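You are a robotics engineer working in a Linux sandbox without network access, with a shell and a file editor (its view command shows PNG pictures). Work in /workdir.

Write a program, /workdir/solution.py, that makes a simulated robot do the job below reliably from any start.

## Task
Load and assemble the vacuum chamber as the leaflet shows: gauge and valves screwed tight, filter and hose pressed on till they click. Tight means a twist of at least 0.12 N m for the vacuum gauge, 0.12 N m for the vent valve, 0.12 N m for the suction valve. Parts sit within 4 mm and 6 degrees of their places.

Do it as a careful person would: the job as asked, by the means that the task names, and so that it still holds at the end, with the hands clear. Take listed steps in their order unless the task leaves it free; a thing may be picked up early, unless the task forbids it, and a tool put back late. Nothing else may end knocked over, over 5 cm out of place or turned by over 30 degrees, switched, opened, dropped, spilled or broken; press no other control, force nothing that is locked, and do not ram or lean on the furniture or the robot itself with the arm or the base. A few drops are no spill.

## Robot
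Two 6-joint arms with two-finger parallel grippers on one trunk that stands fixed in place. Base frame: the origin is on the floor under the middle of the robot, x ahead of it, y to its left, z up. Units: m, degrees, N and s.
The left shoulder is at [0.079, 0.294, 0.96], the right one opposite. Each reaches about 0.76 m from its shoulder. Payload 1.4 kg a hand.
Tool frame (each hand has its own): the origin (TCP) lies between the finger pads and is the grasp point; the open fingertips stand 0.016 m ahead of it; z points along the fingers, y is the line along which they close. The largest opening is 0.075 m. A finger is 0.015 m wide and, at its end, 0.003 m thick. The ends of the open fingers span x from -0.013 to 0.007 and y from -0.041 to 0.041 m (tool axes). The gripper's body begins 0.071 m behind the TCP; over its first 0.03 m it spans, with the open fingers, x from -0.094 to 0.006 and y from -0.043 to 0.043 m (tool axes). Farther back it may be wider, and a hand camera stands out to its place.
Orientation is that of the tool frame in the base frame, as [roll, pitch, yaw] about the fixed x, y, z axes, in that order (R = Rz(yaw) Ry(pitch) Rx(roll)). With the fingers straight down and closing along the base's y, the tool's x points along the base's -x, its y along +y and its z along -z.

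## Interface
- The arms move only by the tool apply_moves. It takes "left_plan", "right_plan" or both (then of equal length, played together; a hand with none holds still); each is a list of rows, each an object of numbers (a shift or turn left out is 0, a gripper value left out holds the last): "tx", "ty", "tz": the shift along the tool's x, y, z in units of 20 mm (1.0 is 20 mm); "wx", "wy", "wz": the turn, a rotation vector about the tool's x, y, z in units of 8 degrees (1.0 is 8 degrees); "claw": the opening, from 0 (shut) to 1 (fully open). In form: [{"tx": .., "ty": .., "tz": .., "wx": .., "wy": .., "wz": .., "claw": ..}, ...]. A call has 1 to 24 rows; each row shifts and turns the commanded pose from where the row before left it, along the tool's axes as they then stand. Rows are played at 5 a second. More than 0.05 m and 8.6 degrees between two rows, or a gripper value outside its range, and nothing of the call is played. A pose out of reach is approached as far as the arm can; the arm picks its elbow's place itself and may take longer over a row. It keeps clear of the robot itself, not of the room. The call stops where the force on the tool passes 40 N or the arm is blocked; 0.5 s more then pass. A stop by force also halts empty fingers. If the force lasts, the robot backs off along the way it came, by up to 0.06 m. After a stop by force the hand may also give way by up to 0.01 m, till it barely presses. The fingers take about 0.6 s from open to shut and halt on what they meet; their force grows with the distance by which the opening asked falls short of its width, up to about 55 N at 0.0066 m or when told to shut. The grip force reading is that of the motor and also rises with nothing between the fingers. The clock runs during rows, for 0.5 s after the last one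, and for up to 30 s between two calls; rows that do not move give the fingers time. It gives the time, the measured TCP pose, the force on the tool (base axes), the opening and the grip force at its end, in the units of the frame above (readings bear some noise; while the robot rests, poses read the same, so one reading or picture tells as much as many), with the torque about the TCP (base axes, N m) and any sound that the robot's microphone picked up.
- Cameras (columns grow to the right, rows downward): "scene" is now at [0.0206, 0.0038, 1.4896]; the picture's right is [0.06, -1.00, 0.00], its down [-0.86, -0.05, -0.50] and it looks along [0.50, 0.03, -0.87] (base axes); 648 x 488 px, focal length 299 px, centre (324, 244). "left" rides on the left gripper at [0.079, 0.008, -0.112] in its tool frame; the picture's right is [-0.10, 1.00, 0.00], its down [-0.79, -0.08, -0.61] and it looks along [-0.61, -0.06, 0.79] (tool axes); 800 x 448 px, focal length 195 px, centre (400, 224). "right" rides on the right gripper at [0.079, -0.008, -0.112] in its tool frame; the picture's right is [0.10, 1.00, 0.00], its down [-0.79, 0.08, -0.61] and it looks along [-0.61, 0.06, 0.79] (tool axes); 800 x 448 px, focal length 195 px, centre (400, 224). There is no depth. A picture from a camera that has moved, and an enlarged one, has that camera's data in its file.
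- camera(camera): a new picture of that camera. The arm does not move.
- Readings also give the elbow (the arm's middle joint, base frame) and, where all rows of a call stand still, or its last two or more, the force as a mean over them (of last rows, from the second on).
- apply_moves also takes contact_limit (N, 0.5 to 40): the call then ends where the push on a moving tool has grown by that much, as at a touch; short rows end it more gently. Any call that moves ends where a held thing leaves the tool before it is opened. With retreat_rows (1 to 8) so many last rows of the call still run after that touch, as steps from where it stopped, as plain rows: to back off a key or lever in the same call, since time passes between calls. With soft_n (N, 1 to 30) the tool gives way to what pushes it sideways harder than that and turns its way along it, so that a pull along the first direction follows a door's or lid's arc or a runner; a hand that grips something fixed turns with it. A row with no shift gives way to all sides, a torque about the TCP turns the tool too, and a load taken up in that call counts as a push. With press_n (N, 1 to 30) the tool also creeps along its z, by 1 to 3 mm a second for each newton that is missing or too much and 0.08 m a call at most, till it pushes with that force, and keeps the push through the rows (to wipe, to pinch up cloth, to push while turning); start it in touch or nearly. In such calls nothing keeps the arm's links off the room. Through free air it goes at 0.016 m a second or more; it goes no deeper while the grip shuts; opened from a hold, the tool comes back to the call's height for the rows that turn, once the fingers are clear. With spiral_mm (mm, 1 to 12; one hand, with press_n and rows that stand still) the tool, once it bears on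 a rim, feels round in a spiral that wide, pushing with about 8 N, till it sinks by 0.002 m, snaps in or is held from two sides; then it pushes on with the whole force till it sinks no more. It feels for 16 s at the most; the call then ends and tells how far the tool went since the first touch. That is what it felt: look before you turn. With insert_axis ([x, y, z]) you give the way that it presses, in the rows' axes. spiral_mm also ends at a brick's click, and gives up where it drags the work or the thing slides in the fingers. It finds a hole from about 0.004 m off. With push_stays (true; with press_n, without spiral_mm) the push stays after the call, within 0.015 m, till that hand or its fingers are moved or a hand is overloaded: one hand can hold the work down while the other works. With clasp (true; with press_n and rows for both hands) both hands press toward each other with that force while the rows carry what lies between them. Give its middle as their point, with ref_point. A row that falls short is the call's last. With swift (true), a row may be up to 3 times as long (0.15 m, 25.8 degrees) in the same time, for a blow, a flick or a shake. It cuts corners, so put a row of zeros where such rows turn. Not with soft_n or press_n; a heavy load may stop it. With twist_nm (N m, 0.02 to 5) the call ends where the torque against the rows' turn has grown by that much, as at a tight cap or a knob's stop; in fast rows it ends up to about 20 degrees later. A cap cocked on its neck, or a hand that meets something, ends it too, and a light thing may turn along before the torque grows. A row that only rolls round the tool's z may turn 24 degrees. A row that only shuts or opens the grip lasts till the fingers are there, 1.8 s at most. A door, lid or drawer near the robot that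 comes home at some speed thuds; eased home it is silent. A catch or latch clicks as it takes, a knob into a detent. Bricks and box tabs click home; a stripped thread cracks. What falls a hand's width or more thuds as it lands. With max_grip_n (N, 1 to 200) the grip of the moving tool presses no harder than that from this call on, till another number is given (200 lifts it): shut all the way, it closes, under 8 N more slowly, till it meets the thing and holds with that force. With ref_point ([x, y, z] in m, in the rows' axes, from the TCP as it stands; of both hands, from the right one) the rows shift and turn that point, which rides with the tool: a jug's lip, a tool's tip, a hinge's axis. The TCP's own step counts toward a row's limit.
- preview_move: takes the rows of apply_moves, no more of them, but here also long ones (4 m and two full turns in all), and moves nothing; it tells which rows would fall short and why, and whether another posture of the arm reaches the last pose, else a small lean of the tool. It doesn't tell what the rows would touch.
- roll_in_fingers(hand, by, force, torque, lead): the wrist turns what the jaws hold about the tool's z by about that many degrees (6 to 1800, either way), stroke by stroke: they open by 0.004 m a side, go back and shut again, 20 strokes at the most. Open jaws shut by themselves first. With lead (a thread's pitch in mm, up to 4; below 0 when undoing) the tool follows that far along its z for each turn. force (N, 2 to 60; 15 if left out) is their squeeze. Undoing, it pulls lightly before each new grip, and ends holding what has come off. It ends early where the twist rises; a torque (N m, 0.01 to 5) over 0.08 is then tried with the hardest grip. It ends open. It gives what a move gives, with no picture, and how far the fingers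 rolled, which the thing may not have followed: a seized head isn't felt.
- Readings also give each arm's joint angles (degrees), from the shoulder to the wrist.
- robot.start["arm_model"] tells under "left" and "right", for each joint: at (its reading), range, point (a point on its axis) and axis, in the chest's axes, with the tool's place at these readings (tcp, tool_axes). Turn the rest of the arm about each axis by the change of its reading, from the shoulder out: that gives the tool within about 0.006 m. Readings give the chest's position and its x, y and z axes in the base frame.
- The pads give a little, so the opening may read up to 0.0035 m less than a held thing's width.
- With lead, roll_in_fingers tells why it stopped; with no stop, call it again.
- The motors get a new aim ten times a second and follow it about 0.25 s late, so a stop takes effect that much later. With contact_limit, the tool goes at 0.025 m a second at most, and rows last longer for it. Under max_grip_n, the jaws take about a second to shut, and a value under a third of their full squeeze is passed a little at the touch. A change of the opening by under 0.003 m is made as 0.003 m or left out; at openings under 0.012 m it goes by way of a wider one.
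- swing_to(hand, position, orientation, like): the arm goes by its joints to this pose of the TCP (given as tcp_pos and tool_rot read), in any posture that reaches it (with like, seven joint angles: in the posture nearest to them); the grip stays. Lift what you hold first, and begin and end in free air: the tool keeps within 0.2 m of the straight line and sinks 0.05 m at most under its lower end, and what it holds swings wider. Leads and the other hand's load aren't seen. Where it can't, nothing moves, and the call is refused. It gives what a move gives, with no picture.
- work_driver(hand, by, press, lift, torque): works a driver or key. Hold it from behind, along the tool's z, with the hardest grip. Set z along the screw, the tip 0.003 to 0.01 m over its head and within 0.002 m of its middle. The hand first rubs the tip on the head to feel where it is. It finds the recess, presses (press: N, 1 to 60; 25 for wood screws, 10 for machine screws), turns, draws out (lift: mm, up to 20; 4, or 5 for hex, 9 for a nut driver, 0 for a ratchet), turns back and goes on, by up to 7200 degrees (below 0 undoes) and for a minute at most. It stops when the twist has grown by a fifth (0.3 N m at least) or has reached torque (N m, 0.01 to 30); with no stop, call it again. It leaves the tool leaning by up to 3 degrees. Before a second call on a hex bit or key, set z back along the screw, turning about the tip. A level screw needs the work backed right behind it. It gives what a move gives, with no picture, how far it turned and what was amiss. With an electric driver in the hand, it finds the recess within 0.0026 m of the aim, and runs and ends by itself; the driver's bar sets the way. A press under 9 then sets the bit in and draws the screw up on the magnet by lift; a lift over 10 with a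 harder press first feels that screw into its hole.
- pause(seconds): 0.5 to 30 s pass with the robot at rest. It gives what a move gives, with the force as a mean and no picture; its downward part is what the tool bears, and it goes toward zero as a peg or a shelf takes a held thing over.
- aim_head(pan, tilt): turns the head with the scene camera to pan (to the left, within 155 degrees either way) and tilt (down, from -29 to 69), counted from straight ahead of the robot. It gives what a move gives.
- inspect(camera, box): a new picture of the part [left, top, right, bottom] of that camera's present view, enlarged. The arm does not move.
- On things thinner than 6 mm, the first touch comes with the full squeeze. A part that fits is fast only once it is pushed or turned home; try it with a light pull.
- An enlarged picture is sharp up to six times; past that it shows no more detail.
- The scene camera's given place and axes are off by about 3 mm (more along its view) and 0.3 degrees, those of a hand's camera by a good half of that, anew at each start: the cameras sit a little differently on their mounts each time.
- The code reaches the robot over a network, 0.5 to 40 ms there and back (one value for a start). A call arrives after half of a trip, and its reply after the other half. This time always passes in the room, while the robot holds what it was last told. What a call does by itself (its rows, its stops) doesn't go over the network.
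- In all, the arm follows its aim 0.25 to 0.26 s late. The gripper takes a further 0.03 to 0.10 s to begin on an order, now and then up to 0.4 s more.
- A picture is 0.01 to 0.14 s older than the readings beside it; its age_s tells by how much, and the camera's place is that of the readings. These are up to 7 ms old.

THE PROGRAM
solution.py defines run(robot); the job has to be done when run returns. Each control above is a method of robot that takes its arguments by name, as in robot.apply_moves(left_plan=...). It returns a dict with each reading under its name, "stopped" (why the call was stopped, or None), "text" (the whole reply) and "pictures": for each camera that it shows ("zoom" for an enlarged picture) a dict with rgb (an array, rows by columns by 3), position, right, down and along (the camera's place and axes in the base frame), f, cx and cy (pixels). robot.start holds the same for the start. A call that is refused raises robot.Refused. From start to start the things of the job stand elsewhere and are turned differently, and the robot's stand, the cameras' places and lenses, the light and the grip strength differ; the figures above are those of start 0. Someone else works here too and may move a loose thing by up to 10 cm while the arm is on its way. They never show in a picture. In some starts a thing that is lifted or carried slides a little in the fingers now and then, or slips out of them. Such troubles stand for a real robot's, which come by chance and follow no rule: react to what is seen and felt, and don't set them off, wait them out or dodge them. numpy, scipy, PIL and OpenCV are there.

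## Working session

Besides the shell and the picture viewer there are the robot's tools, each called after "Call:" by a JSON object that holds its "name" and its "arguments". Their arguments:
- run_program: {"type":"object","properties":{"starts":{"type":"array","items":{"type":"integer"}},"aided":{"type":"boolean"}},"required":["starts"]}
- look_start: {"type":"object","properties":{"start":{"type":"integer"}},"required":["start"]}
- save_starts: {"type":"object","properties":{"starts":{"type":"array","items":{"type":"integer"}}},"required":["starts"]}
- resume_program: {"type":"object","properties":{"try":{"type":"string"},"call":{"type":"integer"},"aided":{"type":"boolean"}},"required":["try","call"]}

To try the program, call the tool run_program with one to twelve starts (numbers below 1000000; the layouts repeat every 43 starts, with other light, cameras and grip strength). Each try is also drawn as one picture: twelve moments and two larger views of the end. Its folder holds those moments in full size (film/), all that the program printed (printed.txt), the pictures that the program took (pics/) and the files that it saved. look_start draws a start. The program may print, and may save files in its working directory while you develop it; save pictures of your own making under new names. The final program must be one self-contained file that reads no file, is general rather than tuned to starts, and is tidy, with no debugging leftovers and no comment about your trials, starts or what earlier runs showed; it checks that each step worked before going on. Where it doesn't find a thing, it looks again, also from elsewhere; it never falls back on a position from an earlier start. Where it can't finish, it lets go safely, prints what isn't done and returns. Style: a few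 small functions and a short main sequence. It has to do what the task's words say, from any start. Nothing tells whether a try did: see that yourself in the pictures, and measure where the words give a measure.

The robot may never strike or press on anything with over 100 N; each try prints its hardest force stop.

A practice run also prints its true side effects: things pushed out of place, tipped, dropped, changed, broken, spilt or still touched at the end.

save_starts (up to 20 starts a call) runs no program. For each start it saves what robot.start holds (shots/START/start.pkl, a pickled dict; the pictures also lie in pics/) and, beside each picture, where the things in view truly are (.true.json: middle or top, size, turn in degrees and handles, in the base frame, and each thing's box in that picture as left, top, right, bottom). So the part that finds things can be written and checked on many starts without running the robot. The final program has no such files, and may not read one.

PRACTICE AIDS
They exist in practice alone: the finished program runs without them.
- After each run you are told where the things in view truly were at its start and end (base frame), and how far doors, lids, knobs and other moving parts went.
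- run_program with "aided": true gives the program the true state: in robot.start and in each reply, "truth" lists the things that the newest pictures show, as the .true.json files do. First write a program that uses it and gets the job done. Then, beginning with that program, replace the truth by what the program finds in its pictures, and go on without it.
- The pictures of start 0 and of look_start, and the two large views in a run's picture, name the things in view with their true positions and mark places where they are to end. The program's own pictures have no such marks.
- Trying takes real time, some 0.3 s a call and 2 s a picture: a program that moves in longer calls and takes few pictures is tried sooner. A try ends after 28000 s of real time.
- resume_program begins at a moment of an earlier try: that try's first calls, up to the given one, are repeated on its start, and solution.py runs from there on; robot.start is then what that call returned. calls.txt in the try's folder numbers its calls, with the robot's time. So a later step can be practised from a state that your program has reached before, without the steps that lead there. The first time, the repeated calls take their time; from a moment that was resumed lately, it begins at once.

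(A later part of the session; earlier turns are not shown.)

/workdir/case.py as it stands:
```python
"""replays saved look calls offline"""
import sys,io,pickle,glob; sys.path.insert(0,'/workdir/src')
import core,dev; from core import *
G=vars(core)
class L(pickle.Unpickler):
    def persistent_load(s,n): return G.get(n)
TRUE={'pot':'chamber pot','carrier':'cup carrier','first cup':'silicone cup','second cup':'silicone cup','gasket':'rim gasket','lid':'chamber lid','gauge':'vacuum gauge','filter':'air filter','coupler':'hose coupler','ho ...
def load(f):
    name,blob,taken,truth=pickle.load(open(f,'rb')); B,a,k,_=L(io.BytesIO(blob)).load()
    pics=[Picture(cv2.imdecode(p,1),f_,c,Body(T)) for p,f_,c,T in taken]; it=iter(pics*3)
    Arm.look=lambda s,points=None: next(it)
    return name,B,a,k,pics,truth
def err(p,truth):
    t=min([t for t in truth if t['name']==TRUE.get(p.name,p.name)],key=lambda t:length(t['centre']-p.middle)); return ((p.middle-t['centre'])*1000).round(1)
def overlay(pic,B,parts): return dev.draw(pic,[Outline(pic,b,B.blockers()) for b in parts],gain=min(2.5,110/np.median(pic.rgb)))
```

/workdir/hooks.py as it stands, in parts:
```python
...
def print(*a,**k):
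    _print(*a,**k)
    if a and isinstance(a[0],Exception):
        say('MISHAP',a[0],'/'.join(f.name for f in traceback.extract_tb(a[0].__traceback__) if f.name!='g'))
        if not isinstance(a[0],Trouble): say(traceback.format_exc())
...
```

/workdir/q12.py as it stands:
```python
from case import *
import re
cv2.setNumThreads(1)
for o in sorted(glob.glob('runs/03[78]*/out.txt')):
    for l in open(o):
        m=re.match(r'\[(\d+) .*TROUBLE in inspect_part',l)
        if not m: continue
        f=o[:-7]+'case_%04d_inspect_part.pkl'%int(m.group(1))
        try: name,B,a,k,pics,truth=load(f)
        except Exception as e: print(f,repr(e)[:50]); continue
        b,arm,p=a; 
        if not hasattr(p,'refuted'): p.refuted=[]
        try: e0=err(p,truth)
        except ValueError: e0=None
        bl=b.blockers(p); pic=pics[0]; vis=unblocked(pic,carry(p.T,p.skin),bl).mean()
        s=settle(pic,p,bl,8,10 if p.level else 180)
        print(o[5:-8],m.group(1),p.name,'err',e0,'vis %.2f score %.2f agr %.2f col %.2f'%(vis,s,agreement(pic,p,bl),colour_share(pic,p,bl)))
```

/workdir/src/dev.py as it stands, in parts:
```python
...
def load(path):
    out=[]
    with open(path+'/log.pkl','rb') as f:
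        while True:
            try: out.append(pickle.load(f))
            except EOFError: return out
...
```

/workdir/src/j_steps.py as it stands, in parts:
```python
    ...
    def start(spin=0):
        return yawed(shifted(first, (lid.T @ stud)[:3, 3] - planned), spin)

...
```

```bash
cd /workdir && cat src/f_arm.py src/e_parts.py
```

```text
# ---------------------------------------------------------------- the arms

FINGER = [[(6, 0, 16), (6, 3, 16), (-8, 0, 16), (-8, 3, 16), (6, 0, -40), (6, 17, -40), (-67, 0, -40), (-67, 17, -40)],
          [(6, 0, -40), (6, 17, -40), (-67, 0, -40), (-67, 17, -40), (-96, 0, -53), (-96, 22, -53),
           (6, 0, -64), (6, 24, -64), (-96, 0, -64), (-96, 24, -64)]]
FINGERTIP = np.array([(6, 0, 16), (-8, 0, 16)]) / 1000
PALM = [box('black', (-94, 6), (-45, 45), (-101, -60)), box('black', (-78, -10), (-34, 34), (-170, -101)),
        box('black', (58, 98), (-26, 26), (-140, -96)), box('black', (-10, 70), (-18, 18), (-155, -125))]
LINK_RADIUS = 0.045
SAG = np.array([0, 0, 2.0, 4.8, 5.3, 0])
FRICTION = np.array([0.2, 0.72, 0.5, 0.35, 0.35, 0.28])
WIGGLE = np.array([1, 1, -1, 1, 1, 1])
STIFFNESS = np.array([55, 50, 50, 11, 7, 7])
HOME = np.array([0, 30, 80, 70, 90, 0.0])
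ERROR_SPREAD = np.r_[0.6, 0.6, 0.6, 4, 4, 4, [0.005] * 3, np.diag(spread(0.25, 0.25, 1.5, 2))]


@lru_cache(None)
def gripper(opening):
    """Solids of the hand at this opening (mm), and points on them."""
    fingers = [Solid('black', (np.array(piece) + [0, opening / 2, 0]) * [1, side, 1] / 1000) for side in (1, -1) for piece in FINGER]
    spacings = [0.006, 0.012, 0.006, 0.012] + [0.018] * len(PALM)
    return fingers + PALM, np.vstack([solid.skin(s) for solid, s in zip(fingers + PALM, spacings)])


def sag(hand, q):
    """Degrees by which the hand's weight bends each joint."""
    return SAG * leverage(hand, q, (-0.03, 0, -0.11))


class Arm:
    """One arm. Its poses are true ones: the readings, corrected by the errors that its camera has shown."""

    def __init__(self, robot, hand):
        self.robot, self.hand, self.load, self.held, self.clicks = robot, hand, None, None, 0
        self.note(robot.start)
        self.aim, self.lag = self.read, np.zeros(6)
        self.wide = Picture.of(robot.start['pictures'][hand])
        self.mount = inv(self.read) @ self.wide.camera.T
        self.set_errors(np.zeros(15))

    def note(self, reply):
        get = lambda name: reply[f'{self.hand}_{name}']
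        self.read = frame(Rotation.from_euler('xyz', get('tool_rot'), degrees=True).as_matrix(), get('tcp_pos'))
        self.q = mirrored(self.hand, np.delete(get('joint angles'), 2))
        self.width, self.reply = get('width'), reply
        self.clicks += bool(re.search('heard:.*(snap|click)', reply['text']))

    def set_errors(self, errors):
        """Offsets of the six joints, a shift of the whole arm, and a twist of the camera on its mount."""
        self.errors, self.offsets = errors, errors[:6]
        self.shift = errors[6:9] + (chain(self.hand, HOME)[0] - chain(self.hand, HOME + errors[:6])[0])[:3, 3]
        self.eye = self.mount @ frame(rot(errors[9:12]), errors[12:])

    def pose(self, q):
        return shifted(chain(self.hand, q + self.offsets + sag(self.hand, q))[0], self.shift)

    def posture(self, T):
        """The joint readings that put the tool truly at T, or None."""
        q = solve_arm(self.hand, shifted(T, -self.shift))
        return None if q is None else q - self.offsets - sag(self.hand, q)

    def corrected(self, q, read):
        return self.pose(q) @ inv(chain(self.hand, q)[0]) @ read

    @property
    def tool(self):
        return self.corrected(self.q, self.read)

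    def bodies(self):
        """The hand and the links, as they block a camera's view."""
        joints = chain(self.hand, self.q)[1]
        links = [Body(frame(align(UP, b - a), a), [Round('white', (-40, 1000 * length(b - a) + 30), 1000 * LINK_RADIUS)])
                 for a, b in zip(joints[1:4], joints[2:5])]
        return [Body(self.tool, gripper(round(self.width * 1000))[0]), *links]

    def look(self, points=None):
        """A picture of the hand's camera, enlarged on these points if any are given."""
        self.wide.camera.T = self.tool @ self.eye
        if points is None:
            picture = Picture.of(self.robot.camera(camera=self.hand)['pictures'][self.hand])
        else:
            picture = Picture.of(self.robot.inspect(camera=self.hand, box=self.wide.box_around(points))['pictures']['zoom'])
        picture.camera = Body(self.wide.camera.T)
        return picture

    def play(self, aims, opening=None, **options):
        """Takes the aim through these poses (as they are read), and the fingers to an opening in the last rows; tells why it was stopped, if it was."""
        poses = between([self.aim, *aims], 0.045, 8.3)
        claw = {} if opening is None else {'claw': float(np.clip(opening / 0.075, 0, 1))}
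        for k in range(0, len(poses) - 1, 24):
            part = poses[k:k + 25]
            moves = [inv(a) @ b for a, b in zip(part, part[1:])]
            values = [np.r_[m[:3, 3] / 0.02, np.degrees(rotvec(m[:3, :3])) / 8].round(5).tolist() for m in moves]
            rows = [dict(zip(('tx', 'ty', 'tz', 'wx', 'wy', 'wz'), v), **(claw if n >= len(poses) - 6 else {})) for n, v in enumerate(values, k)]
            self.note(self.robot.apply_moves(**{self.hand + '_plan': rows}, **options))
            stopped = self.reply['stopped'] or ('out of reach' if 'out of reach' in self.reply['text'] else None)
            if stopped:
                return self.recover(stopped)
            self.aim = part[-1]

    def recover(self, stopped):
        """Makes the pose at which the arm was stopped its aim."""
        position, orientation, joints = ([float(x) for x in self.reply[f'{self.hand}_{name}']] for name in ('tcp_pos', 'tool_rot', 'joint angles'))
        self.aim = self.read
        with suppress(self.robot.Refused):
            self.note(self.robot.swing_to(hand=self.hand, position=position, orientation=orientation, like=joints))
        if 'left the tool' in stopped and self.load:
            lost, self.load = self.load, None
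            raise Trouble(f'the {lost.name} has slipped out of the fingers')
        return stopped

    def aim_for(self, q, drive=0.0, press=0.0):
        """The aim that brings the joints to q against their friction, driven this way, and bears down with press (N)."""
        give = np.degrees(press * leverage(self.hand, q) / STIFFNESS)
        return chain(self.hand, np.clip(q + self.lag + drive * FRICTION + give, *JOINT_RANGE.T))[0]

    def aims_along(self, poses, press=0.0):
        postures = [self.posture(T) for T in poses]
        if any(q is None for q in postures) or min(map(joint_room, postures)) < min(0, joint_room(postures[0])) - 2:
            raise Trouble(f'a pose is out of the {self.hand} arm\'s reach')
        steps = np.diff(postures, axis=0)
        return [self.aim_for(q, np.tanh(20 * step / (np.abs(step).max() + 1e-6)), press) for q, step in zip(postures[1:], steps)]

    def line(self, goal, step=0.015, press=0.0, **options):
        """Goes straight to the true pose goal."""
        return self.play(self.aims_along(between([self.tool, goal], step, 7), press), **options)

    def raised(self, T, height, way=UP):
        """The pose T raised by that height, or by as much of it as the arm can."""
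        return next((top for top in (shifted(T, share * height * way) for share in (1, 0.8, 0.6, 0.4, 0.2)) if joint_room(self.posture(top)) > 1), T)

    def rise(self, height):
        return self.line(self.raised(self.tool, height), 0.01)

    def learn_lag(self, goal, share):
        if (reached := self.posture(self.tool)) is not None:
            self.lag = np.clip(self.lag + share * (self.posture(goal) - reached), -5, 5)

    def nudge_to(self, goal):
        """Makes good a small miss."""
        for _ in range(3):
            if gap(self.tool, goal)[0] > 0.0015:
                self.line(goal, 0.002)
                self.learn_lag(goal, 0.5)

    def creep(self, goal, tolerance=0.001, point=(0, 0, 0)):
        """Comes down onto the goal again and again, learning the joints' lag, till this point of the tool is in its place."""
        top = self.raised(goal, 0.015)
        for k in range(6):
            down = self.aims_along(between([top, goal], 0.003, 7))
            wiggle = [self.aim_for(self.posture(top), size * (-1) ** n * WIGGLE) for n, size in enumerate(np.linspace(3, 0.6, 8))]
            if self.play([self.aim_for(self.posture(top)), *wiggle, *down]):
                raise Trouble(f'the {self.hand} hand was stopped')
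            miss = carry(self.tool, point) - carry(goal, point)
            if length(miss * [1, 1, 0.4]) < tolerance * (1 + 0.15 * k):
                return
            self.learn_lag(goal, 0.6 if k else 1)

    def relax(self):
        self.play([self.aim_for(self.q)])

    def grip(self, opening, squeeze=200):
        self.play([self.aim] * 2, opening, max_grip_n=squeeze)
# ---------------------------------------------------------------- the parts (measures in millimetres, z up from the foot)

TABLE = 0.74
PORTS = {'black': (0, 56, 3.6), 'blue': (-48.5, -28, 5.3), 'red': (48.5, -28, 4.3)}
STUDS = {'gauge': 'black', 'suction valve': 'blue', 'coupler': 'blue', 'vent valve': 'red', 'filter': 'red'}
PEGS = np.array([(x, 0, 24) for x in (-110, -46, 24, 100)]) / 1000
SIDEWAYS = frame(turn([0, 1, 0], 90))
LEVEL = range(-30, 41, 10)
ANY_PITCH = range(-180, 180, 10)
PROPPED = (25, 45, 135, 155)


class Part(Body):
    """A thing on the bench.

    marks: patches to find it by, each (colour, height, inner radius, outer radius, how far from its middle)
    holds: where to pinch it, each (distance from the axis, height, width)
    rests: the tilts at which it may lie; spins: the turns about its axis that can be told apart
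    hover: the heights over its place to which it is brought, and at which it is lined up
    spare: a piece that the fingers must keep off; base: the part that it has been mounted on
    swivel: the turn to the right that helps it down onto its place; refuted: where a close look has not found it
    score: how well it fitted the picture in which it was last seen (0 to 1); sharp: how much of its outline was last seen in the hand
    """

    def __init__(self, name, solids, marks, holds=(), squeeze=45, rests=(0,), spins=(0,), hover=(30, 8), spare=None, swivel=35):
        super().__init__(None, solids)
        self.name, self.marks, self.holds, self.squeeze, self.hover = name, marks, holds, squeeze, np.array(hover) / 1000
        self.rests, self.spins, self.spare, self.base, self.origin = rests, spins, spare, None, None
        self.score, self.sharp, self.turned, self.refuted = 0, 0, 0, []
        self.level, self.colours = rests == (0,), sorted({solid.colour for solid in solids} - {'grey'})
        self.swivel = 0 if self.level else swivel
        self.skin = np.vstack([solid.skin(0.015) for solid in solids])

    @property
    def resting(self):
        """Its pose; if that is about on the bench, then right on it."""
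        lowest = self.hull[:, 2].min()
        return shifted(self.T, UP * (TABLE - lowest if lowest < TABLE + 0.005 else 0))

    def pinched(self, pose, width):
        """Whether fingers at this pose in the part's frame would shut on the piece that has to be spared."""
        return self.spare is not None and self.spare.distance(carry(pose, gripper(round(width))[1])).min() < 0.002

    def absorb(self, fitting):
        """Makes a fitting that is fast on this part a piece of it."""
        self.shape(self.solids + [solid.moved(inv(self.T) @ fitting.T) for solid in fitting.solids])
        fitting.T, fitting.base = None, self


def valve(name, colour, nipple):
    solids = [hexagon('brass', 0, 10.6, 20), Round(colour, (10.6, 15.5), 10.3), hexagon('brass', 15.5, 41.9, 21.15, 30, 0.95), Round('grey', (41.9, 51.6), nipple),
              Round('grey', (51.6, 54), (nipple, nipple - 1.35)), box(colour, (11.6, 14.2), (-4.2, 4.2), (17.5, 37.2))]
    return Part(name, solids, [('brass', 12, 0, 11, 12)], [(0, z, 24) for z in (30, 22, 37, 8)], rests=(91, 0, 65, 115), spins=range(0, 360, 15))


def cup(name):
    solids = [Round('grey', (1.4, 6), 18.8), Round('grey', (6, 57), (18.3, 22), (17, 20.9)), Round('grey', (57, 57.8), 23.25, 20.9),
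              Round('white', (57.8, 58), 23.25, 20.9), Round('purple', (40.3, 40.4), 19.7)]
    return Part(name, solids, [('purple', 40, 0, 17, 12)], [(0, 50, 43), (0, 56, 45), (0, 61, 46), (0, 65, 46)], squeeze=10, hover=(95, 18))


def lying_cup(name):
    solids = [Round('white', (1.4, 57), (17.6, 22)), Round('grey', (57, 58), 23)]
    return Part(name, solids, [('white', 20, 0, 17, 22)], [(0, z, 41.5) for z in (36, 28, 44)], squeeze=10, rests=(86,))


def kit():
    pot = [Round('grey', (5.5, 6), 80), Round('grey', (6, 83.8), 80, 76.9), Round('grey', (83.8, 85), (80, 78.5), 76.9)]
    carrier = [Round('green', (1.5, 3.8), 75.1), Round('green', (3.8, 65.8), 7.7), Round('green', (65.8, 68), (7.7, 6))]
    carrier += [Round('green', (3.8, 13), 22, 20.2, at(x, 0)) for x in (-42.1, 42.1)]
    gasket = [Round('red', (0, 10.5), 86.6, 82), Round('red', (10.5, 14), 86.6, 73.9), Round('red', (14, 15), 86.6, (73.9, 74.7))]
    lid = [Round('grey', (6, 17), (85.8, 85.3)), Round('black', (17, 39.5), 12), Round('black', (39.5, 41), (12, 10.8))]
    for colour, (x, y, stud) in PORTS.items():
        lid += [Round(colour, (17, 20.7), 14.8, place=at(x, y)), Round('brass', (20.7, 27.8), stud, place=at(x, y))]
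    gauge = [hexagon('brass', 0, 10.6, 20), hexagon('brass', 10.6, 19.2, 16.3), Round('brass', (19.2, 30.6), 6.8), Round('black', (30.6, 46.6), 24),
             Round('black', (46.6, 48.1), (24, 22.25)), Round('white', (48.1, 48.4), 22.25)]
    air_filter = [Round('black', (0, 12.8), 8.8, bore=3.8), Round('tan', (12.8, 29.5), 8.75), Round('tan', (29.5, 33.9), (8.75, 6.1))]
    barb = at(0, 0, 21.5) @ SIDEWAYS
    coupler = [Round('grey', (0, 13.2), 11, bore=4.8), Round('blue', (13.2, 29.5), 11), Round('blue', (29.5, 32.7), (11, 9)),
               Round('brass', (10, 17), 3.8, place=barb), Round('blue', (17, 26), 3.9, place=barb)]
    holder = [box('wood', (-135, 135), (-30, 30), (0, 15))]
    pump = [Round('blue', (-74, 18), 44, place=at(0, 0, 58) @ SIDEWAYS), box('grey', (18, 70), (-38, 38), (10, 100)),
            box('black', (-62, 74), (-45, 45), (0, 10)), box('black', (-55, 50), (-7, 7), (122, 137))]
    leaflet = [box('white', (-210, 210), (0, 4), (0, 297)).moved(frame(turn([1, 0, 0], -27)))]
    return [Part('carrier', carrier, [('green', 4, 0, 70, 15)], [(0, 57, 15.4)], squeeze=55, spins=range(0, 180, 6), hover=(105, 87)),
            Part('gasket', gasket, [('red', 12, 73, 88, 12)], [(80, 19.5, 13)], squeeze=25, hover=(50, 16)),
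            Part('pump', pump, [('blue', 70, 0, 38, 60)], spins=range(0, 360, 10)),
            Part('leaflet', leaflet, [('white', 80, 0, 80, 200)], spins=range(-130, -49, 4)), cup('first cup'), cup('second cup'),
            Part('lid', lid, [('blue', 20, 6, 15, 70), ('red', 20, 6, 15, 70)], [(0, 29, 25)], squeeze=55, spins=range(0, 360, 6), hover=(45, 12)),
            Part('pot', pot, [('edge', 85, 76, 82, 0)], [(78.5, 85, 3)], spins=(-90,)),
            Part('holder', holder, [('wood', 15, 0, 28, 130)], spins=range(0, 180, 3)),
            Part('gauge', gauge, [('white', 48, 0, 20, 14), ('brass', 15, 0, 9, 26), ('black', 20, 0, 20, 20)], [(0, 38, 48)],
                 rests=(68, 0, 180, 153), spins=range(0, 60, 15)),
            valve('suction valve', 'blue', 4.7), valve('vent valve', 'red', 3.65),
            Part('filter', air_filter, [('tan', 9, 0, 9, 10), ('black', 9, 0, 7, 16)], [(0, z, 17.6) for z in (20, 15, 25, 7)], rests=(92, 0, 65, 115),
                 hover=(37, 20)),
            Part('coupler', coupler, [('blue', 12, 0, 10, 12)], [(0, z, 22) for z in (22, 10, 6.5, 4)], rests=(90, 0), spins=range(0, 360, 15),
                 hover=(37, 20), spare=Round('blue', (10, 45), 4.5, place=barb), swivel=10)]
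```

```bash
cd /workdir && cat src/g_plan.py
```

```text
# ---------------------------------------------------------------- the workplace, and ways through it

HOVER = 0.04
PARKED = np.array([65, 0, 100, 65, 90, 0.0])


class Bench:
    """The robot, and what it knows of its workplace."""

    def __init__(self, robot):
        self.robot, self.hose, self.spots, self.area, self.misses = robot, Cloud([]), [], None, []
        self.arms = [Arm(robot, hand) for hand in SIDE]
        self.parts = {part.name: part for part in kit()}
        self.table = Body(frame(p=TABLE * UP), [box('grey', (150, 1000), (-900, 900), (-100, 0))])
        self.trunk = Body(np.eye(4), [box('grey', (-300, 171), (-425, 425), (850, 900)), box('black', (-100, 50), (-60, 60), (900, 1500))])

    def known(self, *without):
        return [part for part in self.parts.values() if part.T is not None and part not in without]

    def obstacles(self, *without):
        return [body for body in (self.trunk, self.table, self.hose, *self.known()) if body not in without]

    def blockers(self, *without):
        return [*self.known(*without), *(body for arm in self.arms for body in arm.bodies())]

    def chamber(self):
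        """The pot and what has been put in and on it."""
        return [part for part in self.known() if part.base or part.name == 'pot']

    def shift_chamber(self, shift):
        for part in self.chamber():
            part.T = shifted(part.T, shift)


def clearance(points, radii, obstacles, least=0.04):
    """The least gap between these balls and the obstacles, if it is under least."""
    radii = np.broadcast_to(radii, len(points))
    for body in obstacles:
        away = points - body.middle
        near = np.einsum('ij,ij->i', away, away) < (body.radius + least + radii) ** 2
        if near.any():
            least = min(least, (body.distance(points[near]) - radii[near]).min())
    return least


def arm_balls(arm, q, T, opening):
    """Balls that stand for the forearm, the wrist and the hand; the fingertips may come nearer to things than the rest."""
    joints, points = chain(arm.hand, q)[1], gripper(round(opening * 1000))[1]
    links = np.vstack([np.linspace(joints[2], joints[3], 7), np.linspace(joints[3], joints[4], 3)])
    radii = np.interp(points[:, 2], [-0.1, -0.04, 0.01], [0.008, 0.003, -0.002])
    return np.vstack([links, carry(T, points)]), np.r_[np.full(len(links), LINK_RADIUS), radii]


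def strain(arm, T, height=0.03):
    """How near the arm comes to its limits at the pose T and that high over it; infinite if it can't get there."""
    if T[2, 2] > -0.3 or T[2, 0] < -0.8 or abs(T[2, 1]) > 0.3 or joint_room(q := arm.posture(T)) < 3:
        return np.inf
    over = arm.posture(shifted(T, height * UP))
    room = min(joint_room(q), joint_room(over))
    return np.inf if room < 3 or q[2] < 31 else max(0, 1 - room / 15) + max(0, 0.7 - over[2] / 60) + (angle(T[:3, 2], -UP) / 70) ** 2 + 2 * abs(T[2, 1])


def crowding(arm, T, opening, obstacles, room=-90):
    """How near the arm comes to things at the pose T; infinite if it would touch them, or a joint has less room. A hand with a load is judged mildly."""
    q = arm.posture(T)
    free = 0 if joint_room(q) < room else clearance(*arm_balls(arm, q, T, opening), obstacles, 0.008)
    return np.inf if free < (0.0005 if arm.load else 0.0025) else 1 - free / 0.008


def touches(arm, T, opening, obstacles, depth=0.0):
    """Whether the pose T is out of reach, or takes the arm deeper than that into a thing."""
    return joint_room(q := arm.posture(T)) < -2 or clearance(*arm_balls(arm, q, T, opening), obstacles, 0) < -depth


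class Grasp:
    """A way to hold a part: the tool's pose in the part's frame, and how wide the fingers come and go."""

    def __init__(self, arm, part, pose, width, opening, cost):
        self.arm, self.part, self.pose, self.width, self.opening, self.cost = arm, part, pose, width, opening, cost


def pinches(part):
    """Poses of the tool in the part's frame, each with the width that it pinches and a cost. Dear are those across its ends, and those that show the coupler end on."""
    level = bearing(part.T[2, :3]) if abs(part.axis[2]) < 0.98 else 0
    for spin in range(0, 360, 15):
        around = spun(np.eye(4), level + spin)
        for pitch, (k, (out, height, width)) in product(LEVEL if part.level else ANY_PITCH, enumerate(part.holds)):
            end_on = part.spare is not None and -55 < pitch < -15
            yield around @ tool_down([0, out / 1000, height / 1000], 0, pitch), width, 0.2 * k + 0.6 * end_on
        for roll in () if part.level else (90, -90):
            yield spun(around @ tool_down(part.pivot[2] * UP, 0, 90), roll), 2000 * part.pivot[2], 0.5


def meets_peg(holder, T, opening):
    """Whether fingers that shut at the pose T might get a peg of the holder as well."""
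    tops = np.zeros((0, 3)) if holder.T is None else carry(inv(T) @ holder.T, PEGS)
    return (np.abs(tops + [0.002, 0, 0]) < [0.016, opening / 2 + 0.008, 0.018]).all(1).any()


def grasps(bench, part, *without):
    """The ways to take a part as it lies, the best first; those that a hand is close to already are preferred."""
    found, obstacles, resting = [], bench.obstacles(part, *without), part.resting
    for (deep, width, worse), arm in product(pinches(part), bench.arms):
        T = resting @ deep
        effort = worse + strain(arm, T) + 0.5 * (not hovers(arm, T)) + missed_before(bench, T) if T[2, 2] < -0.55 else np.inf
        for back, extra in product((0, 4, 7, 9, 10.5, 12), (24, 13, 7)) if effort < np.inf else ():
            pose, opening = deep @ at(0, 0, -back), min(width + extra, 75) / 1000
            if carry(resting @ pose, FINGERTIP)[:, 2].min() < TABLE + 0.0007 or part.pinched(pose, width):
                continue
            cost = effort + back / 10 + 8 / extra + crowding(arm, resting @ pose, opening, obstacles)
            if cost < np.inf and clearance(*arm_balls(arm, arm.posture(T), part.T @ pose, opening), [part]) > 0.002:
                found.append(Grasp(arm, part, pose, width / 1000, opening, cost + 2 * meets_peg(bench.parts['holder'], resting @ pose, opening)))
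                break
    return sorted(found, key=lambda grasp: grasp.cost)


def snatches(bench, part, point, on_hose):
    """Rough grasps that get this point, on the part or on its hose, between the fingertips; the best first."""
    found, obstacles, course = [], bench.obstacles(part, bench.hose), bench.hose.course(point) if on_hose else np.zeros(3)
    for yaw, pitch, roll, arm in product(range(0, 360, 10), range(-40, 51, 10), (0, 11, -11), bench.arms):
        T = tool_down(point, yaw, pitch) @ frame(turn([1, 0, 0], roll))
        T = shifted(T, T[:3, 2] * (TABLE + 0.001 + abs(roll) / 4000 - carry(T, FINGERTIP)[:, 2].min()) / T[2, 2])
        askew = abs(T[:3, 1] @ course)
        if askew < 0.55 and (cost := strain(arm, T) + abs(pitch) / 60 + askew) < np.inf and crowding(arm, T, 0.032, obstacles) < np.inf:
            opening = next((o for o in (0.032, 0.042, 0.054, 0.068, 0.075) if crowding(arm, T, o, [part, bench.hose]) < 0.5), None)
            if opening and (cost := cost + 40 * opening + crowding(arm, T, opening, obstacles) + missed_before(bench, T)) < np.inf:
                found.append(Grasp(arm, part, inv(part.T) @ T, opening - 0.009, opening, cost))
    return sorted(found, key=lambda grasp: grasp.cost)[:40]


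def missed_before(bench, T):
    return 2 * sum(length(T[:3, 3] - miss[:3, 3]) < 0.02 and abs(T[:3, 1] @ miss[:3, 1]) > 0.9 for miss in bench.misses)


def hovers(arm, T):
    """Whether the tool is over the pose T."""
    return gap(arm.tool, T)[1] < 16 and length(flat(arm.tool[:3, 3] - T[:3, 3])) < 0.035


def way_back(T):
    """The way by which fingers at the pose T come out from under the hose."""
    return unit(-T[:3, 2] * [1, 1, 0.4])


def best_move(bench, options, goals):
    """The grasp and the goal (one of these poses of the part, each with a cost) that go best together, or None."""
    best, least, goals = None, np.inf, sorted(goals, key=lambda pair: pair[1])
    ups = np.reshape([goal[2, :3] for goal, _ in goals], (-1, 3))
    for grasp in options:
        obstacles, leans = bench.obstacles(grasp.part), ups @ grasp.pose[:3, :3]
        for k in np.flatnonzero((np.abs(leans[:, 1]) < 0.2) & (leans[:, 2] < -0.3)):
            goal, cost = goals[k][0], grasp.cost + goals[k][1]
            if cost < least and (cost := cost + strain(grasp.arm, goal @ grasp.pose, grasp.part.hover[0])) < least:
                cost += crowding(grasp.arm, goal @ grasp.pose, grasp.width + 0.009, obstacles)
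                if cost < least and grasp.part.swivel and goal[2, 3] > TABLE + 0.08:
                    after = yawed(goal, -grasp.part.swivel) @ grasp.pose
                    after = shifted(after, 0.035 * way_back(after)) if grasp.part.spare else after
                    cost += min(1.5, crowding(grasp.arm, after, grasp.width, obstacles, 3) / 2)
                best, least = ((grasp, goal), cost) if cost < least else (best, least)
    return best


def free_spots(bench, part, near):
    """Spots on the bench with room for the part, each with a cost that grows with its distance from a point. The hose stays on its side of the pot."""
    spots, divide = [], bench.parts['pot'].p[1]
    side = np.sign((bench.hose.points[:, 1] - divide).sum()) * (part.spare is not None)
    for spot in [flat(part.p) + TABLE * UP] * part.level + list(bench.spots):
        room = clearance(carry(frame(p=spot), part.skin), 0, bench.obstacles(part, bench.table), 0.06)
        if room > (0.006 if part.level else 0.03) and side * (spot[1] - divide) > -0.03 and all(length(spot - other) > 0.05 for other, _ in spots):
            spots.append((spot, 30 * (0.06 - room) + 3 * length(spot - near)))
    return spots


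def stopovers(bench, part, goals):
    """Poses on the bench, each with a cost, from which a part is easier to bring to one of the goals."""
    obstacles, pump, (_, height, width), poses = bench.obstacles(part), bench.parts['pump'], part.holds[0], []

    def effort(arm, point, yaw, pitch):
        T = tool_down(point, yaw, pitch)
        return min(20, (cost := strain(arm, T)) + (cost < np.inf and crowding(arm, T, (width + 15) / 1000, obstacles)))

    last = {(arm, pitch): min(effort(arm, goals[0][0][:3, 3] + height / 1000 * UP, yaw, pitch) for yaw in range(0, 360, 15))
            for arm in bench.arms for pitch in (25, -50)}
    for spot, cost in free_spots(bench, part, goals[0][0][:3, 3]):
        standing = min(last[arm, 25] + effort(arm, spot + height / 1000 * UP, bearing(spot - shoulder(arm.hand)), 25) for arm in bench.arms)
        for spin in range(0, 360, 15):
            T = frame(turn(UP, spin), spot)
            poses.append((T, cost + standing + (min(gap(T, goal)[1] for goal, _ in goals) / 40 if len(goals) < 3 else 0)))
        for yaw in () if part.level else range(0, 360, 20):
            lying = min(last[arm, -50] + effort(arm, spot + 0.016 * UP, yaw, 40) + abs(wrap(yaw - bearing(spot - shoulder(arm.hand)))) / 90 for arm in bench.arms)
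            for tilt, spin in product(range(part.rests[0], 107, 12), (75, 90, 105, 255, 270, 285) if part.spare else range(0, 360, 15)):
                T = lying_at(part, spot, turn(UP, yaw + 180) @ turn([0, 1, 0], tilt) @ turn(UP, spin))
                bend = angle(T[:3, 0], pump.p - spot) if part.spare and pump.T is not None else 0
                poses.append((T, cost + lying + tilt / 10 + (bend / 75) ** 2))
    return poses


def lying_at(part, spot, R):
    return frame(R, flat(spot - R @ part.pivot) + (TABLE + 0.002 - (part.corners @ R[2]).min()) * UP)


def by_stopover(bench, part, options, goals):
    """The best move to a stopover; if possible to one from which a goal is reached in one more."""
    def without(T):
        """The poses unlike T; those that only stand or lie like it are made dearer."""
        return [(other, cost + 0.4 * (abs(other[2, 2] - T[2, 2]) < 0.5)) for other, cost in poses
                if length(other[:3, 3] - T[:3, 3]) > 0.04 or other[:3, 2] @ T[:3, 2] < 0.7 or (part.level and other[:3, 0] @ T[:3, 0] < 0.9)]

    poses, first, here = stopovers(bench, part, goals), None, part.T
    poses = without(here)
    for _ in range(7):
        if (move := best_move(bench, options[:60], poses)) is None:
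            break
        first, T = first or move, move[1]
        settled = T[:3, :3] if T[2, 2] > 0.9 else turn(np.cross(UP, T[:3, 2]), part.rests[0] - angle(T[:3, 2], UP)) @ T[:3, :3]
        part.T = lying_at(part, carry(T, part.pivot), settled)
        onward, part.T = best_move(bench, [grasp for grasp in grasps(bench, part) if grasp.cost < 3.3], goals), here
        if onward:
            return move
        poses = without(T)
    return first


def best_stroke(bench, part, axis):
    """The arm that takes a fitting farthest clockwise round this point in one go, its tool's first pose, and the turn."""
    obstacles, (_, height, width), best = bench.obstacles(part), part.holds[0], (0, None, [])
    for arm, pitch in product(bench.arms, range(0, 56, 5)):
        front, run = bearing(axis - shoulder(arm.hand)), []
        for yaw in range(130, -131, -5):
            T = tool_down(axis + height / 1000 * UP, front + yaw, pitch)
            free = joint_room(q := arm.posture(T)) > 5 and q[2] > 38 and crowding(arm, T, (width + 20) / 1000, obstacles) < 0.3
            run = run + [T] if free else []
            worth = min(5 * len(run), 185) - 1.5 * pitch + 90
            if len(run) > 6 and worth > best[0]:
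                best = worth, arm, run
    if not best[1]:
        raise Trouble(f'no arm can turn the {part.name}')
    _, arm, run = best
    return arm, run[max(0, len(run) - 37) // 2], min(180, 5 * len(run) - 5)


def lifted(arm, T, height, lean):
    """A posture with the tool at that height, drawn in and leaning out (by no more than lean) as far as that needs."""
    outward = unit(flat(T[:3, 3] - shoulder(arm.hand)))
    for k in range(25):
        R = turn(np.cross(outward, UP), min(2.5 * k, lean)) @ T[:3, :3]
        q = arm.posture(frame(R, flat(T[:3, 3]) + height * UP - outward * k * (0.006 if lean < 90 else 0.002)))
        if joint_room(q) > 1.5:
            return q


def route(arm, stations, lean):
    """Postures, a row apart, on the way through these; a load leans by no more than so many degrees."""
    path = []
    for a, b in zip(stations, stations[1:]):
        distance, degrees = gap(arm.pose(a), arm.pose(b))
        n = int(max(distance / 0.036, degrees / 7.5, np.abs(b - a).max() / 7.5)) + 1
        path += list(np.linspace(a, b, n + 1)[1:])
    for k, T in enumerate(map(arm.pose, path[:-1]) if lean < 90 else ()):
        if (over := angle(axis := (T @ arm.held)[:3, 2], UP) - lean) > 0:
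            path[k] = arm.posture(frame(turn(np.cross(axis, UP), over) @ T[:3, :3], T[:3, 3]))
    return path if min(map(joint_room, path)) > min(0.5, joint_room(stations[0]) - 1) else None


def way_free(arm, q, opening, obstacles):
    T = arm.pose(q)
    points, radii = arm_balls(arm, q, T, opening)
    if arm.load:
        points, radii = np.vstack([points, carry(T @ arm.held, arm.load.skin)]), np.r_[radii, np.zeros(len(arm.load.skin))]
    return clearance(points, radii, obstacles)


def travel(bench, arm, goal, opening=None):
    """Takes the tool to the goal, over whatever stands in the way."""
    start, end = arm.posture(arm.tool), arm.posture(goal)
    if start is None or joint_room(end) < 0.5:
        raise Trouble(f'a pose is out of the {arm.hand} arm\'s reach')
    obstacles, wide = bench.obstacles(arm.load), max(arm.width, opening or 0)
    ends = [(arm.pose(q)[:3, 3], way_free(arm, q, wide, obstacles)) for q in (start, end)]
    best, shortfall = None, np.inf
    leans, top = (5, 15, 28) if arm.load and arm.load.level else [90], max(p[2] for p, _ in ends)
    for lean, ahead, rise in product(leans, (0, 0.29), (None, 0, 0.03, 0.06, 0.09, 0.12, 0.16, 0.2)):
        over = [lifted(arm, shifted(T, [max(0, ahead - T[0, 3]), 0, 0]), top + rise, lean) for T in (arm.tool, goal) if rise is not None]
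        path = None if any(q is None for q in over) else route(arm, [start, *over, end], lean)
        if path:
            needs = [min(0.03, *(free + 0.25 * length(arm.pose(q)[:3, 3] - p) - 0.004 for p, free in ends)) for q in path]
            lack = max(need - way_free(arm, q, wide, obstacles) for q, need in zip(path, needs))
            best, shortfall = (path, lack) if lack < shortfall else (best, shortfall)
        if shortfall <= 0:
            break
    if shortfall > 0.02:
        raise Trouble(f'the {arm.hand} arm finds no free way')
    arm.lag = np.zeros(6)
    stopped = arm.play([chain(arm.hand, q)[0] for q in best + best[-1:] * 2], opening)
    if stopped:
        raise Trouble(f'the {arm.hand} arm was stopped: {stopped}')


def park(bench, *arms):
    for arm in arms or bench.arms:
        goal = arm.pose(PARKED * [SIDE[arm.hand], 1, 1, 1, 1, 1])
        if gap(arm.tool, goal)[0] > 0.03:
            travel(bench, arm, goal)
```

```bash
cd /workdir && cat mock.py q9.py build.py; nproc
```

```text
"""dry run of the whole job with ideal arms, on surveyed layouts"""
from d1 import *; import core, traceback, glob, io, os
G=vars(core); out=[]; clock=[0.0]; VERB=os.environ.get('V')
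def say(x):
    out.append(x)
    if VERB: print('%5d'%clock[0],x,flush=True)
def txt(arm,T): return '%s%+.0f'%(arm.hand[0],np.degrees(np.arctan2(-T[2,0],-T[2,2])))
def play(self,aims,opening=None,**o):
    poses=between([self.aim,*aims],0.045,8.3); clock[0]+=0.2*(len(poses)-1)+0.5*(1+(len(poses)-2)//24)
    q=solve_arm(self.hand,poses[-1])
    if q is None: raise Trouble('MOCK reach')
    self.aim=self.read=poses[-1]; self.q=q; self.reply={'text':'','time_s':0}
    if opening is not None:
        self.width=opening
        if opening==0:
            clock[0]+=1; p=min([p for p in B.known() if p.holds and p.name!='pot' and p.T is not None],key=lambda p:min(abs(length(carry(inv(p.T),self.tool[:3,3])-[0,0,h[1]/1000])-h[0]/1000)+(p.base is not None and p.name=='gasket') for h in p.holds))
            self.width=(p.holds[0][2]/1000 if p.level or abs(self.tool[:3,1]@p.axis)<0.7 else 2*p.pivot[2])-0.001
def aim_for(self,q,drive=0,press=0):
    if press>17: self.clicks=getattr(self,'clicks',0)+1
    return chain(self.hand,np.clip(q,*JOINT_RANGE.T))[0]
Arm.play=play; Arm.aim_for=aim_for; Arm.look=lambda *a:None
def load_(b,a): a.load.T=a.tool@a.held
def part_(b,a,p):
    if not p.level and p.hull[:,2].min()<TABLE+0.02 and 100<angle(p.axis,UP)<110:
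        T=p.T; p.T=lying_at(p,p.middle,turn(np.cross(UP,p.axis),p.rests[0]-angle(p.axis,UP))@T[:3,:3])
def sits_(b,a,p,base,off,*k): p.T=base.T@off; return True
_wind=wind
def wind_(arm,start,sweep,loose):
    g,s=_wind(arm,start,sweep,loose); return g,0.86*1080-loose+g>1040
def survey_(b):
    park(b); b.parts['lid'].base and setattr(b,'spots',SP)
def stop(b,p,brim,m):
    if under_hose(b,p.p,p.corners[:,0].max()-brim)>=10:
        say('HOSE')
        try: m(b,p)
        except OutOfReach: say('LEAD'); lead_hose_away(b,p); b.hose=Cloud([])
        if p.name=='carrier': b.hose=Cloud([])
G.update(inspect_load=load_,inspect_part=part_,inspect_chamber=lambda *a:0,inspect_place=lambda b,a,*k:load_(b,a),sits=sits_,wind=wind_,survey=survey_,spin_to_fit=lambda *a:0,uncover=stop)
def wrap_(name,f):
    old=G[name]
    def g(*a,**k):
        f(*a,**k); return old(*a,**k)
    G[name]=g
wrap_('pick',lambda b,g,*a:say(txt(g.arm,g.part.T@g.pose)))
wrap_('lay_down',lambda b,a,goal:say(('^' if goal[2,2]>0.9 else '_')+(str(goal[:3,3].round(2)) if VERB else '')))
wrap_('move_roughly',lambda b,g,goal,*a:say('rough %s %s open %.0f to %s'%(txt(g.arm,g.part.T@g.pose),(g.part.T@g.pose)[:3,3].round(2),1000*g.opening,(goal@g.pose)[:3,3].round(2))))
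_bd=best_draw
def bd(b,f):
    r=_bd(b,f); say('POT%s'%(r and (txt(r[0].arm,r[0].part.T@r[0].pose),r[1].round(2)[:2],(b.parts['pot'].p+r[1]).round(2)[:2]),)); return r
G['best_draw']=bd
wrap_('line_up',lambda b,a,base,o:say('>'+txt(a,base.T@o@inv(a.held))[1:]))
wrap_('true_up',lambda b,lid:setattr(lid,'T',yawed(lid.T,-4)) if len(lid.solids)>24 else 0)
class L(pickle.Unpickler):
    def persistent_load(s,n): return G.get(n)
def layout(n):
    b=setup(0); f=sorted(glob.glob('runs/03[2-5]_start%d/state_*.pkl'%n),key=lambda f:int(f.split('_')[-1][:-4]))
    if os.path.exists('v/survey%d.pkl'%n): Ts,h,b.spots,b.area=pickle.load(open('v/survey%d.pkl'%n,'rb'))
    else: o,_=L(open(f[0],'rb')).load(); Ts,h,b.spots,b.area={k:p.T for k,p in o.parts.items()},o.hose.points,o.spots,o.area
    b.hose=Cloud(h)
    if n==17: Ts['suction valve']=frame(turn(UP,90)@turn([0,1,0],91),(0.595,0.005,0.751)); b.area=Delaunay([carry(T,b.parts[k].pivot)[:2] for k,T in Ts.items()]); b.spots=b.spots[b.area.find_simplex(b.spots[:,:2])>=0]
    for k,T in Ts.items(): b.parts[k].T=T
    return b
if __name__=='__main__':
  for n in map(int,sys.argv[1:]):
    B=b=layout(n); [setattr(p,'score',1) for p in b.known()]; del out[:]; clock[0]=0; t0=time.time()
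    g=np.array([(x,y,TABLE) for x in np.arange(0.2,0.7,0.036) for y in np.arange(-0.5,0.6,0.036)]); SP=g[(b.area.find_simplex(g[:,None,:2]+ring_points(0.02,0,4)[:,:2])>=0).all(1)]
    for step,names in STAGES:
        if step is screw_on: survey_(b)
        for name in names:
            if os.environ.get('UPTO') and name==os.environ['UPTO']: break
            p=b.parts[name]; step is draw_pot_off or say(('|' if step is not bring_forward else '~')+name[:4])
            if p.T is None: say('UNSEEN'); p.T=frame(p=(0.3,-0.3,TABLE))
            try:
                p.score=b.parts['pot'].score=1
                try: attempt(b,step,p)
                except OutOfReach: say('SHIFTED'); b.hose=Cloud([]) if name=='coupler' else b.hose; attempt(b,step,p)
            except Trouble as e:
                say('FAIL(%s: %s)'%('/'.join(f.name for f in traceback.extract_tb(e.__traceback__)[1:] if f.name not in('g','stop')),e))
                for a in b.arms: a.load=None
                try: clear_hands(b)
                except Trouble as e: say('FAIL2(%s)'%e)
                if step in (screw_on,press_on) and p.T is not None: p.T=b.parts['lid'].T@stud_of(p,20.7 if step is screw_on else 61.4); b.parts['lid'].absorb(p)
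        if os.environ.get('UPTO') in names: break
    print(n,'%.0fs/%.0fs'%(time.time()-t0,clock[0]),' '.join(out),flush=True)
from st import *
import time
run,n=sys.argv[1],int(sys.argv[2]); b,tag=state(run,n); t0=time.time()
for p in b.parts.values(): p.refuted=[]; p.swivel=0 if p.level else 10 if p.spare else 35
for a in b.arms: a.lag=np.zeros(6)
g=np.array([(x,y,TABLE) for x in np.arange(0.2,0.7,0.036) for y in np.arange(-0.5,0.6,0.036)]); mock.SP=g[(b.area.find_simplex(g[:,None,:2]+ring_points(0.02,0,4)[:,:2])>=0).all(1)]
import dev
TR={}
for c in dev.load('runs/'+run)[:n+45]:
    for t in c['reply'].get('truth') or []: TR[t['name']]=t
for nm,tn in (('suction valve','suction valve'),('vent valve','vent valve'),('filter','air filter'),('gauge','vacuum gauge')):
    p=b.parts[nm]
    if p.score<CLEAR and tn in TR: t=TR[tn]; p.T=lying_at(p,np.array(t['centre']),turn(UP,t['yaw']-90)@turn([0,1,0],t['tilt'])); p.score=1; print('truth',nm)
print({p.name[:4]:(p.middle[:2].round(2).tolist(),round(p.score,2)) for p in b.known() if not p.level or p.name=='pot'})
for step,names in STAGES[2:int(os.environ.get("TO",9))]:
    if step is screw_on: survey_(b)
    for name in names:
        p=b.parts[name]; step is draw_pot_off or say(('|' if step is not bring_forward else '~')+name[:4])
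        try:
            p.score=b.parts['pot'].score=1
            try: attempt(b,step,p)
            except OutOfReach: say('SHIFTED'); attempt(b,step,p)
        except Trouble as e:
            say('FAIL(%s: %s)'%('/'.join(f.name for f in traceback.extract_tb(e.__traceback__)[1:] if f.name not in('g','stop')),e))
            for a in b.arms: a.load=None
            clear_hands(b)
            if step in (screw_on,press_on) and p.T is not None: p.T=b.parts['lid'].T@stud_of(p,20.7 if step is screw_on else 61.4); b.parts['lid'].absorb(p)
print(run,'%.0fs/%.0fs'%(time.time()-t0,clock[0]),' '.join(out),flush=True)
import sys,glob
core='\n\n'.join(open(f).read().rstrip('\n')+'\n' for f in sorted(glob.glob('/workdir/src/[a-z]_*.py')))
open('/workdir/core.py','w').write(core)
tail=''.join('\n\n'+open('/workdir/'+f).read() for f in sys.argv[1:])
open('/workdir/solution.py','w').write(core+tail)
2
```

```bash
cd /workdir && python build.py && python -c "
import pickle,glob
s=pickle.load(open(sorted(glob.glob('shots/*/start.pkl'))[0],'rb')); print(list(s)); print(s['text'][:200])" ; (timeout 550 python mock.py 1 2 6 > o1.txt 2>&1 &  (TO=4 timeout 200 python q9.py 038_start27 127; TO=4 timeout 200 python q9.py 038_start12 140; timeout 200 python q12.py) > o2.txt 2>&1; wait); cat o1.txt o2.txt
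```

```text
['stopped', 'text', 'time_s', 'left_tcp_pos', 'left_tool_rot', 'left_wrist_force', 'left_moment', 'left_width', 'left_grip_force', 'left_joint angles', 'left_elbow', 'right_tcp_pos', 'right_tool_rot', 'right_wrist_force', 'right_moment', 'right_width', 'right_grip_force', 'right_joint angles', 'right_elbow', 'chest position', 'chest axes', 'head pan, tilt', 'pictures', 'arm_model']
time_s: 0.0
left_tcp_pos: [0.3393, 0.2062, 0.9749]
left_tool_rot: [179.8, 0.7, -180.0]
left_wrist_force: [-0.3, -0.1, 0.0]
left_moment: [-0.02, 0.01, -0.02]
left_width: 0.075
left_grip_force: 0.0
left
1 127s/581s |carr l+20 >+20 |firs l+20 >+20 |seco r+30 >+30 POT('l+10', array([0.  , 0.04]), array([0.5 , 0.06])) ~gaug ~suct ~vent ~filt |gask l+10 >+10 ~coup |lid r+30 >+30 |gaug r+42 ^ l+30 >+30 |suct r+25 _ FAIL(attempt/screw_on/start_thread/bring/fetch/lay_down/travel: the right arm finds no free way) |vent r+27 _ FAIL(attempt/screw_on/start_thread/bring/fetch/lay_down/travel: the right arm finds no free way) |filt r+37 >-60 |coup l-0 _ l+30 >-60
2 123s/838s |carr r+0 >+0 |firs r-10 >-10 |seco r-10 >-10 ~gaug ~suct r+9 _ ~vent ~filt |gask l+0 >-0 ~coup |lid r-0 >-0 |gaug r+40 _ r+7 >-60 |suct r+41 >-50 |vent r+40 >-50 |filt r+11 _ r+42 >-50 r-20 |coup l+39 >-50
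6 136s/836s |carr r+0 >-0 |firs r-10 >-10 |seco r-10 >-10 ~gaug r+11 ^ ~suct ~vent ~filt |gask HOSE l+0 l+0 >-0 ~coup |lid r-0 >-0 |gaug r+10 >+10 |suct r+24 >-70 |vent r+30 _ r+41 >-50 |filt r-3 _ r+42 >-50 r-20 |coup rough l-30 [0.22 0.19 0.76] open 32 to [0.42 0.08 0.76] SHIFTED l+21 >-70
truth suction valve
{'pot': ([0.47, 0.05], 0.58), 'gaug': ([0.46, -0.1], 0.65), 'suct': ([0.57, 0.01], 1), 'vent': ([0.31, -0.11], 0.6), 'filt': ([0.5, -0.3], 0.64), 'coup': ([0.34, 0.47], 0.52)}
038_start27 104s/28s POT('l+0', array([-0.03,  0.06]), array([0.43, 0.11])) ~gaug ~suct ~vent ~filt
{'pot': ([0.45, 0.12], 0.55), 'gaug': ([0.68, 0.17], 0.69), 'suct': ([0.53, -0.31], 0.5), 'vent': ([0.45, -0.27], 0.64), 'filt': ([0.58, -0.25], 0.52), 'coup': ([0.43, 0.61], 0.62)}
038_start12 11s/54s POT('l+0', array([-0.03,  0.02]), array([0.42, 0.14])) ~gaug l+45 ^ ~suct ~vent ~filt
037_start2 224 gauge err [-12.   11.   11.8] vis 1.00 score 0.11 agr 0.11 col 0.11
037_start2 651 filter err [ 1.5 -7.4  0.4] vis 1.00 score 0.13 agr 0.18 col 0.10
038_start1 106 second cup err [30.9 75.7  0.7] vis 1.00 score 0.06 agr 0.03 col 0.13
038_start1 994 coupler err [ -5.  -23.    0.1] vis 1.00 score 0.11 agr 0.13 col 0.08
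038_start12 126 gauge err [-80.2 -43.9   4.7] vis 1.00 score 0.09 agr 0.07 col 0.12
038_start17 927 coupler err [-43.9 -48.  158.8] vis 0.19 score 0.13 agr 0.11 col 0.15
038_start21 797 coupler err [ 15. -38.   4.] vis 1.00 score 0.09 agr 0.07 col 0.12
038_start21 913 coupler err [-9.7 -6.9  5. ] vis 0.00 score 0.30 agr 0.32 col 0.28
038_start21 925 coupler err [ 91.7  56.8 -46.1] vis 1.00 score 0.11 agr 0.21 col 0.05
038_start25 815 coupler err [ 38.3 -88.8 158.7] vis 0.00 score 0.11 agr 0.17 col 0.07
038_start25 847 coupler err [  9.  -24.    2.1] vis 1.00 score 0.13 agr 0.14 col 0.11
038_start25 879 coupler err [ -6.  -31.    2.1] vis 1.00 score 0.12 agr 0.12 col 0.11
038_start26 724 filter err [ 0.8 -5.  -1.7] vis 0.00 score 0.30 agr 0.62 col 0.15
038_start26 766 filter err [  6.7 171.9 129.8] vis 0.02 score 0.16 agr 0.26 col 0.10
038_start3 394 suction valve err [ -3.   -1.  -15.3] vis 1.00 score 0.28 agr 0.21 col 0.37
038_start30 585 gauge err [  85.1   20.6 -104.8] vis 1.00 score 0.04 agr 0.02 col 0.10
038_start31 885 coupler err [  -7.8 -165.5  155.9] vis 0.48 score 0.13 agr 0.16 col 0.10
038_start6 952 coupler err [ 233.1 -191.9  427.3] vis 0.00 score 0.18 agr 0.21 col 0.16
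038_start8 68 first cup err [-5.4  2.7  0.4] vis 0.88 score 0.29 agr 0.48 col 0.17
038_start8 89 second cup err [-5.2  2.8  0.3] vis 0.88 score 0.27 agr 0.49 col 0.15
038_start8 106 first cup err [-0.7  1.8  0.7] vis 0.33 score 0.17 agr 0.56 col 0.05
038_start8 126 second cup err [-5.3  2.6  0.6] vis 0.89 score 0.29 agr 0.49 col 0.17
038_start8 143 first cup err [-0.7  1.8  0.7] vis 0.27 score 0.18 agr 0.60 col 0.05
038_start8 162 second cup err [-5.5  2.8  0.2] vis 0.90 score 0.29 agr 0.49 col 0.17
038_start8 179 first cup err [-0.6  1.8  0.7] vis 0.30 score 0.17 agr 0.59 col 0.05
038_start8 199 second cup err [-5.3  2.7  0.5] vis 0.88 score 0.28 agr 0.47 col 0.17
```

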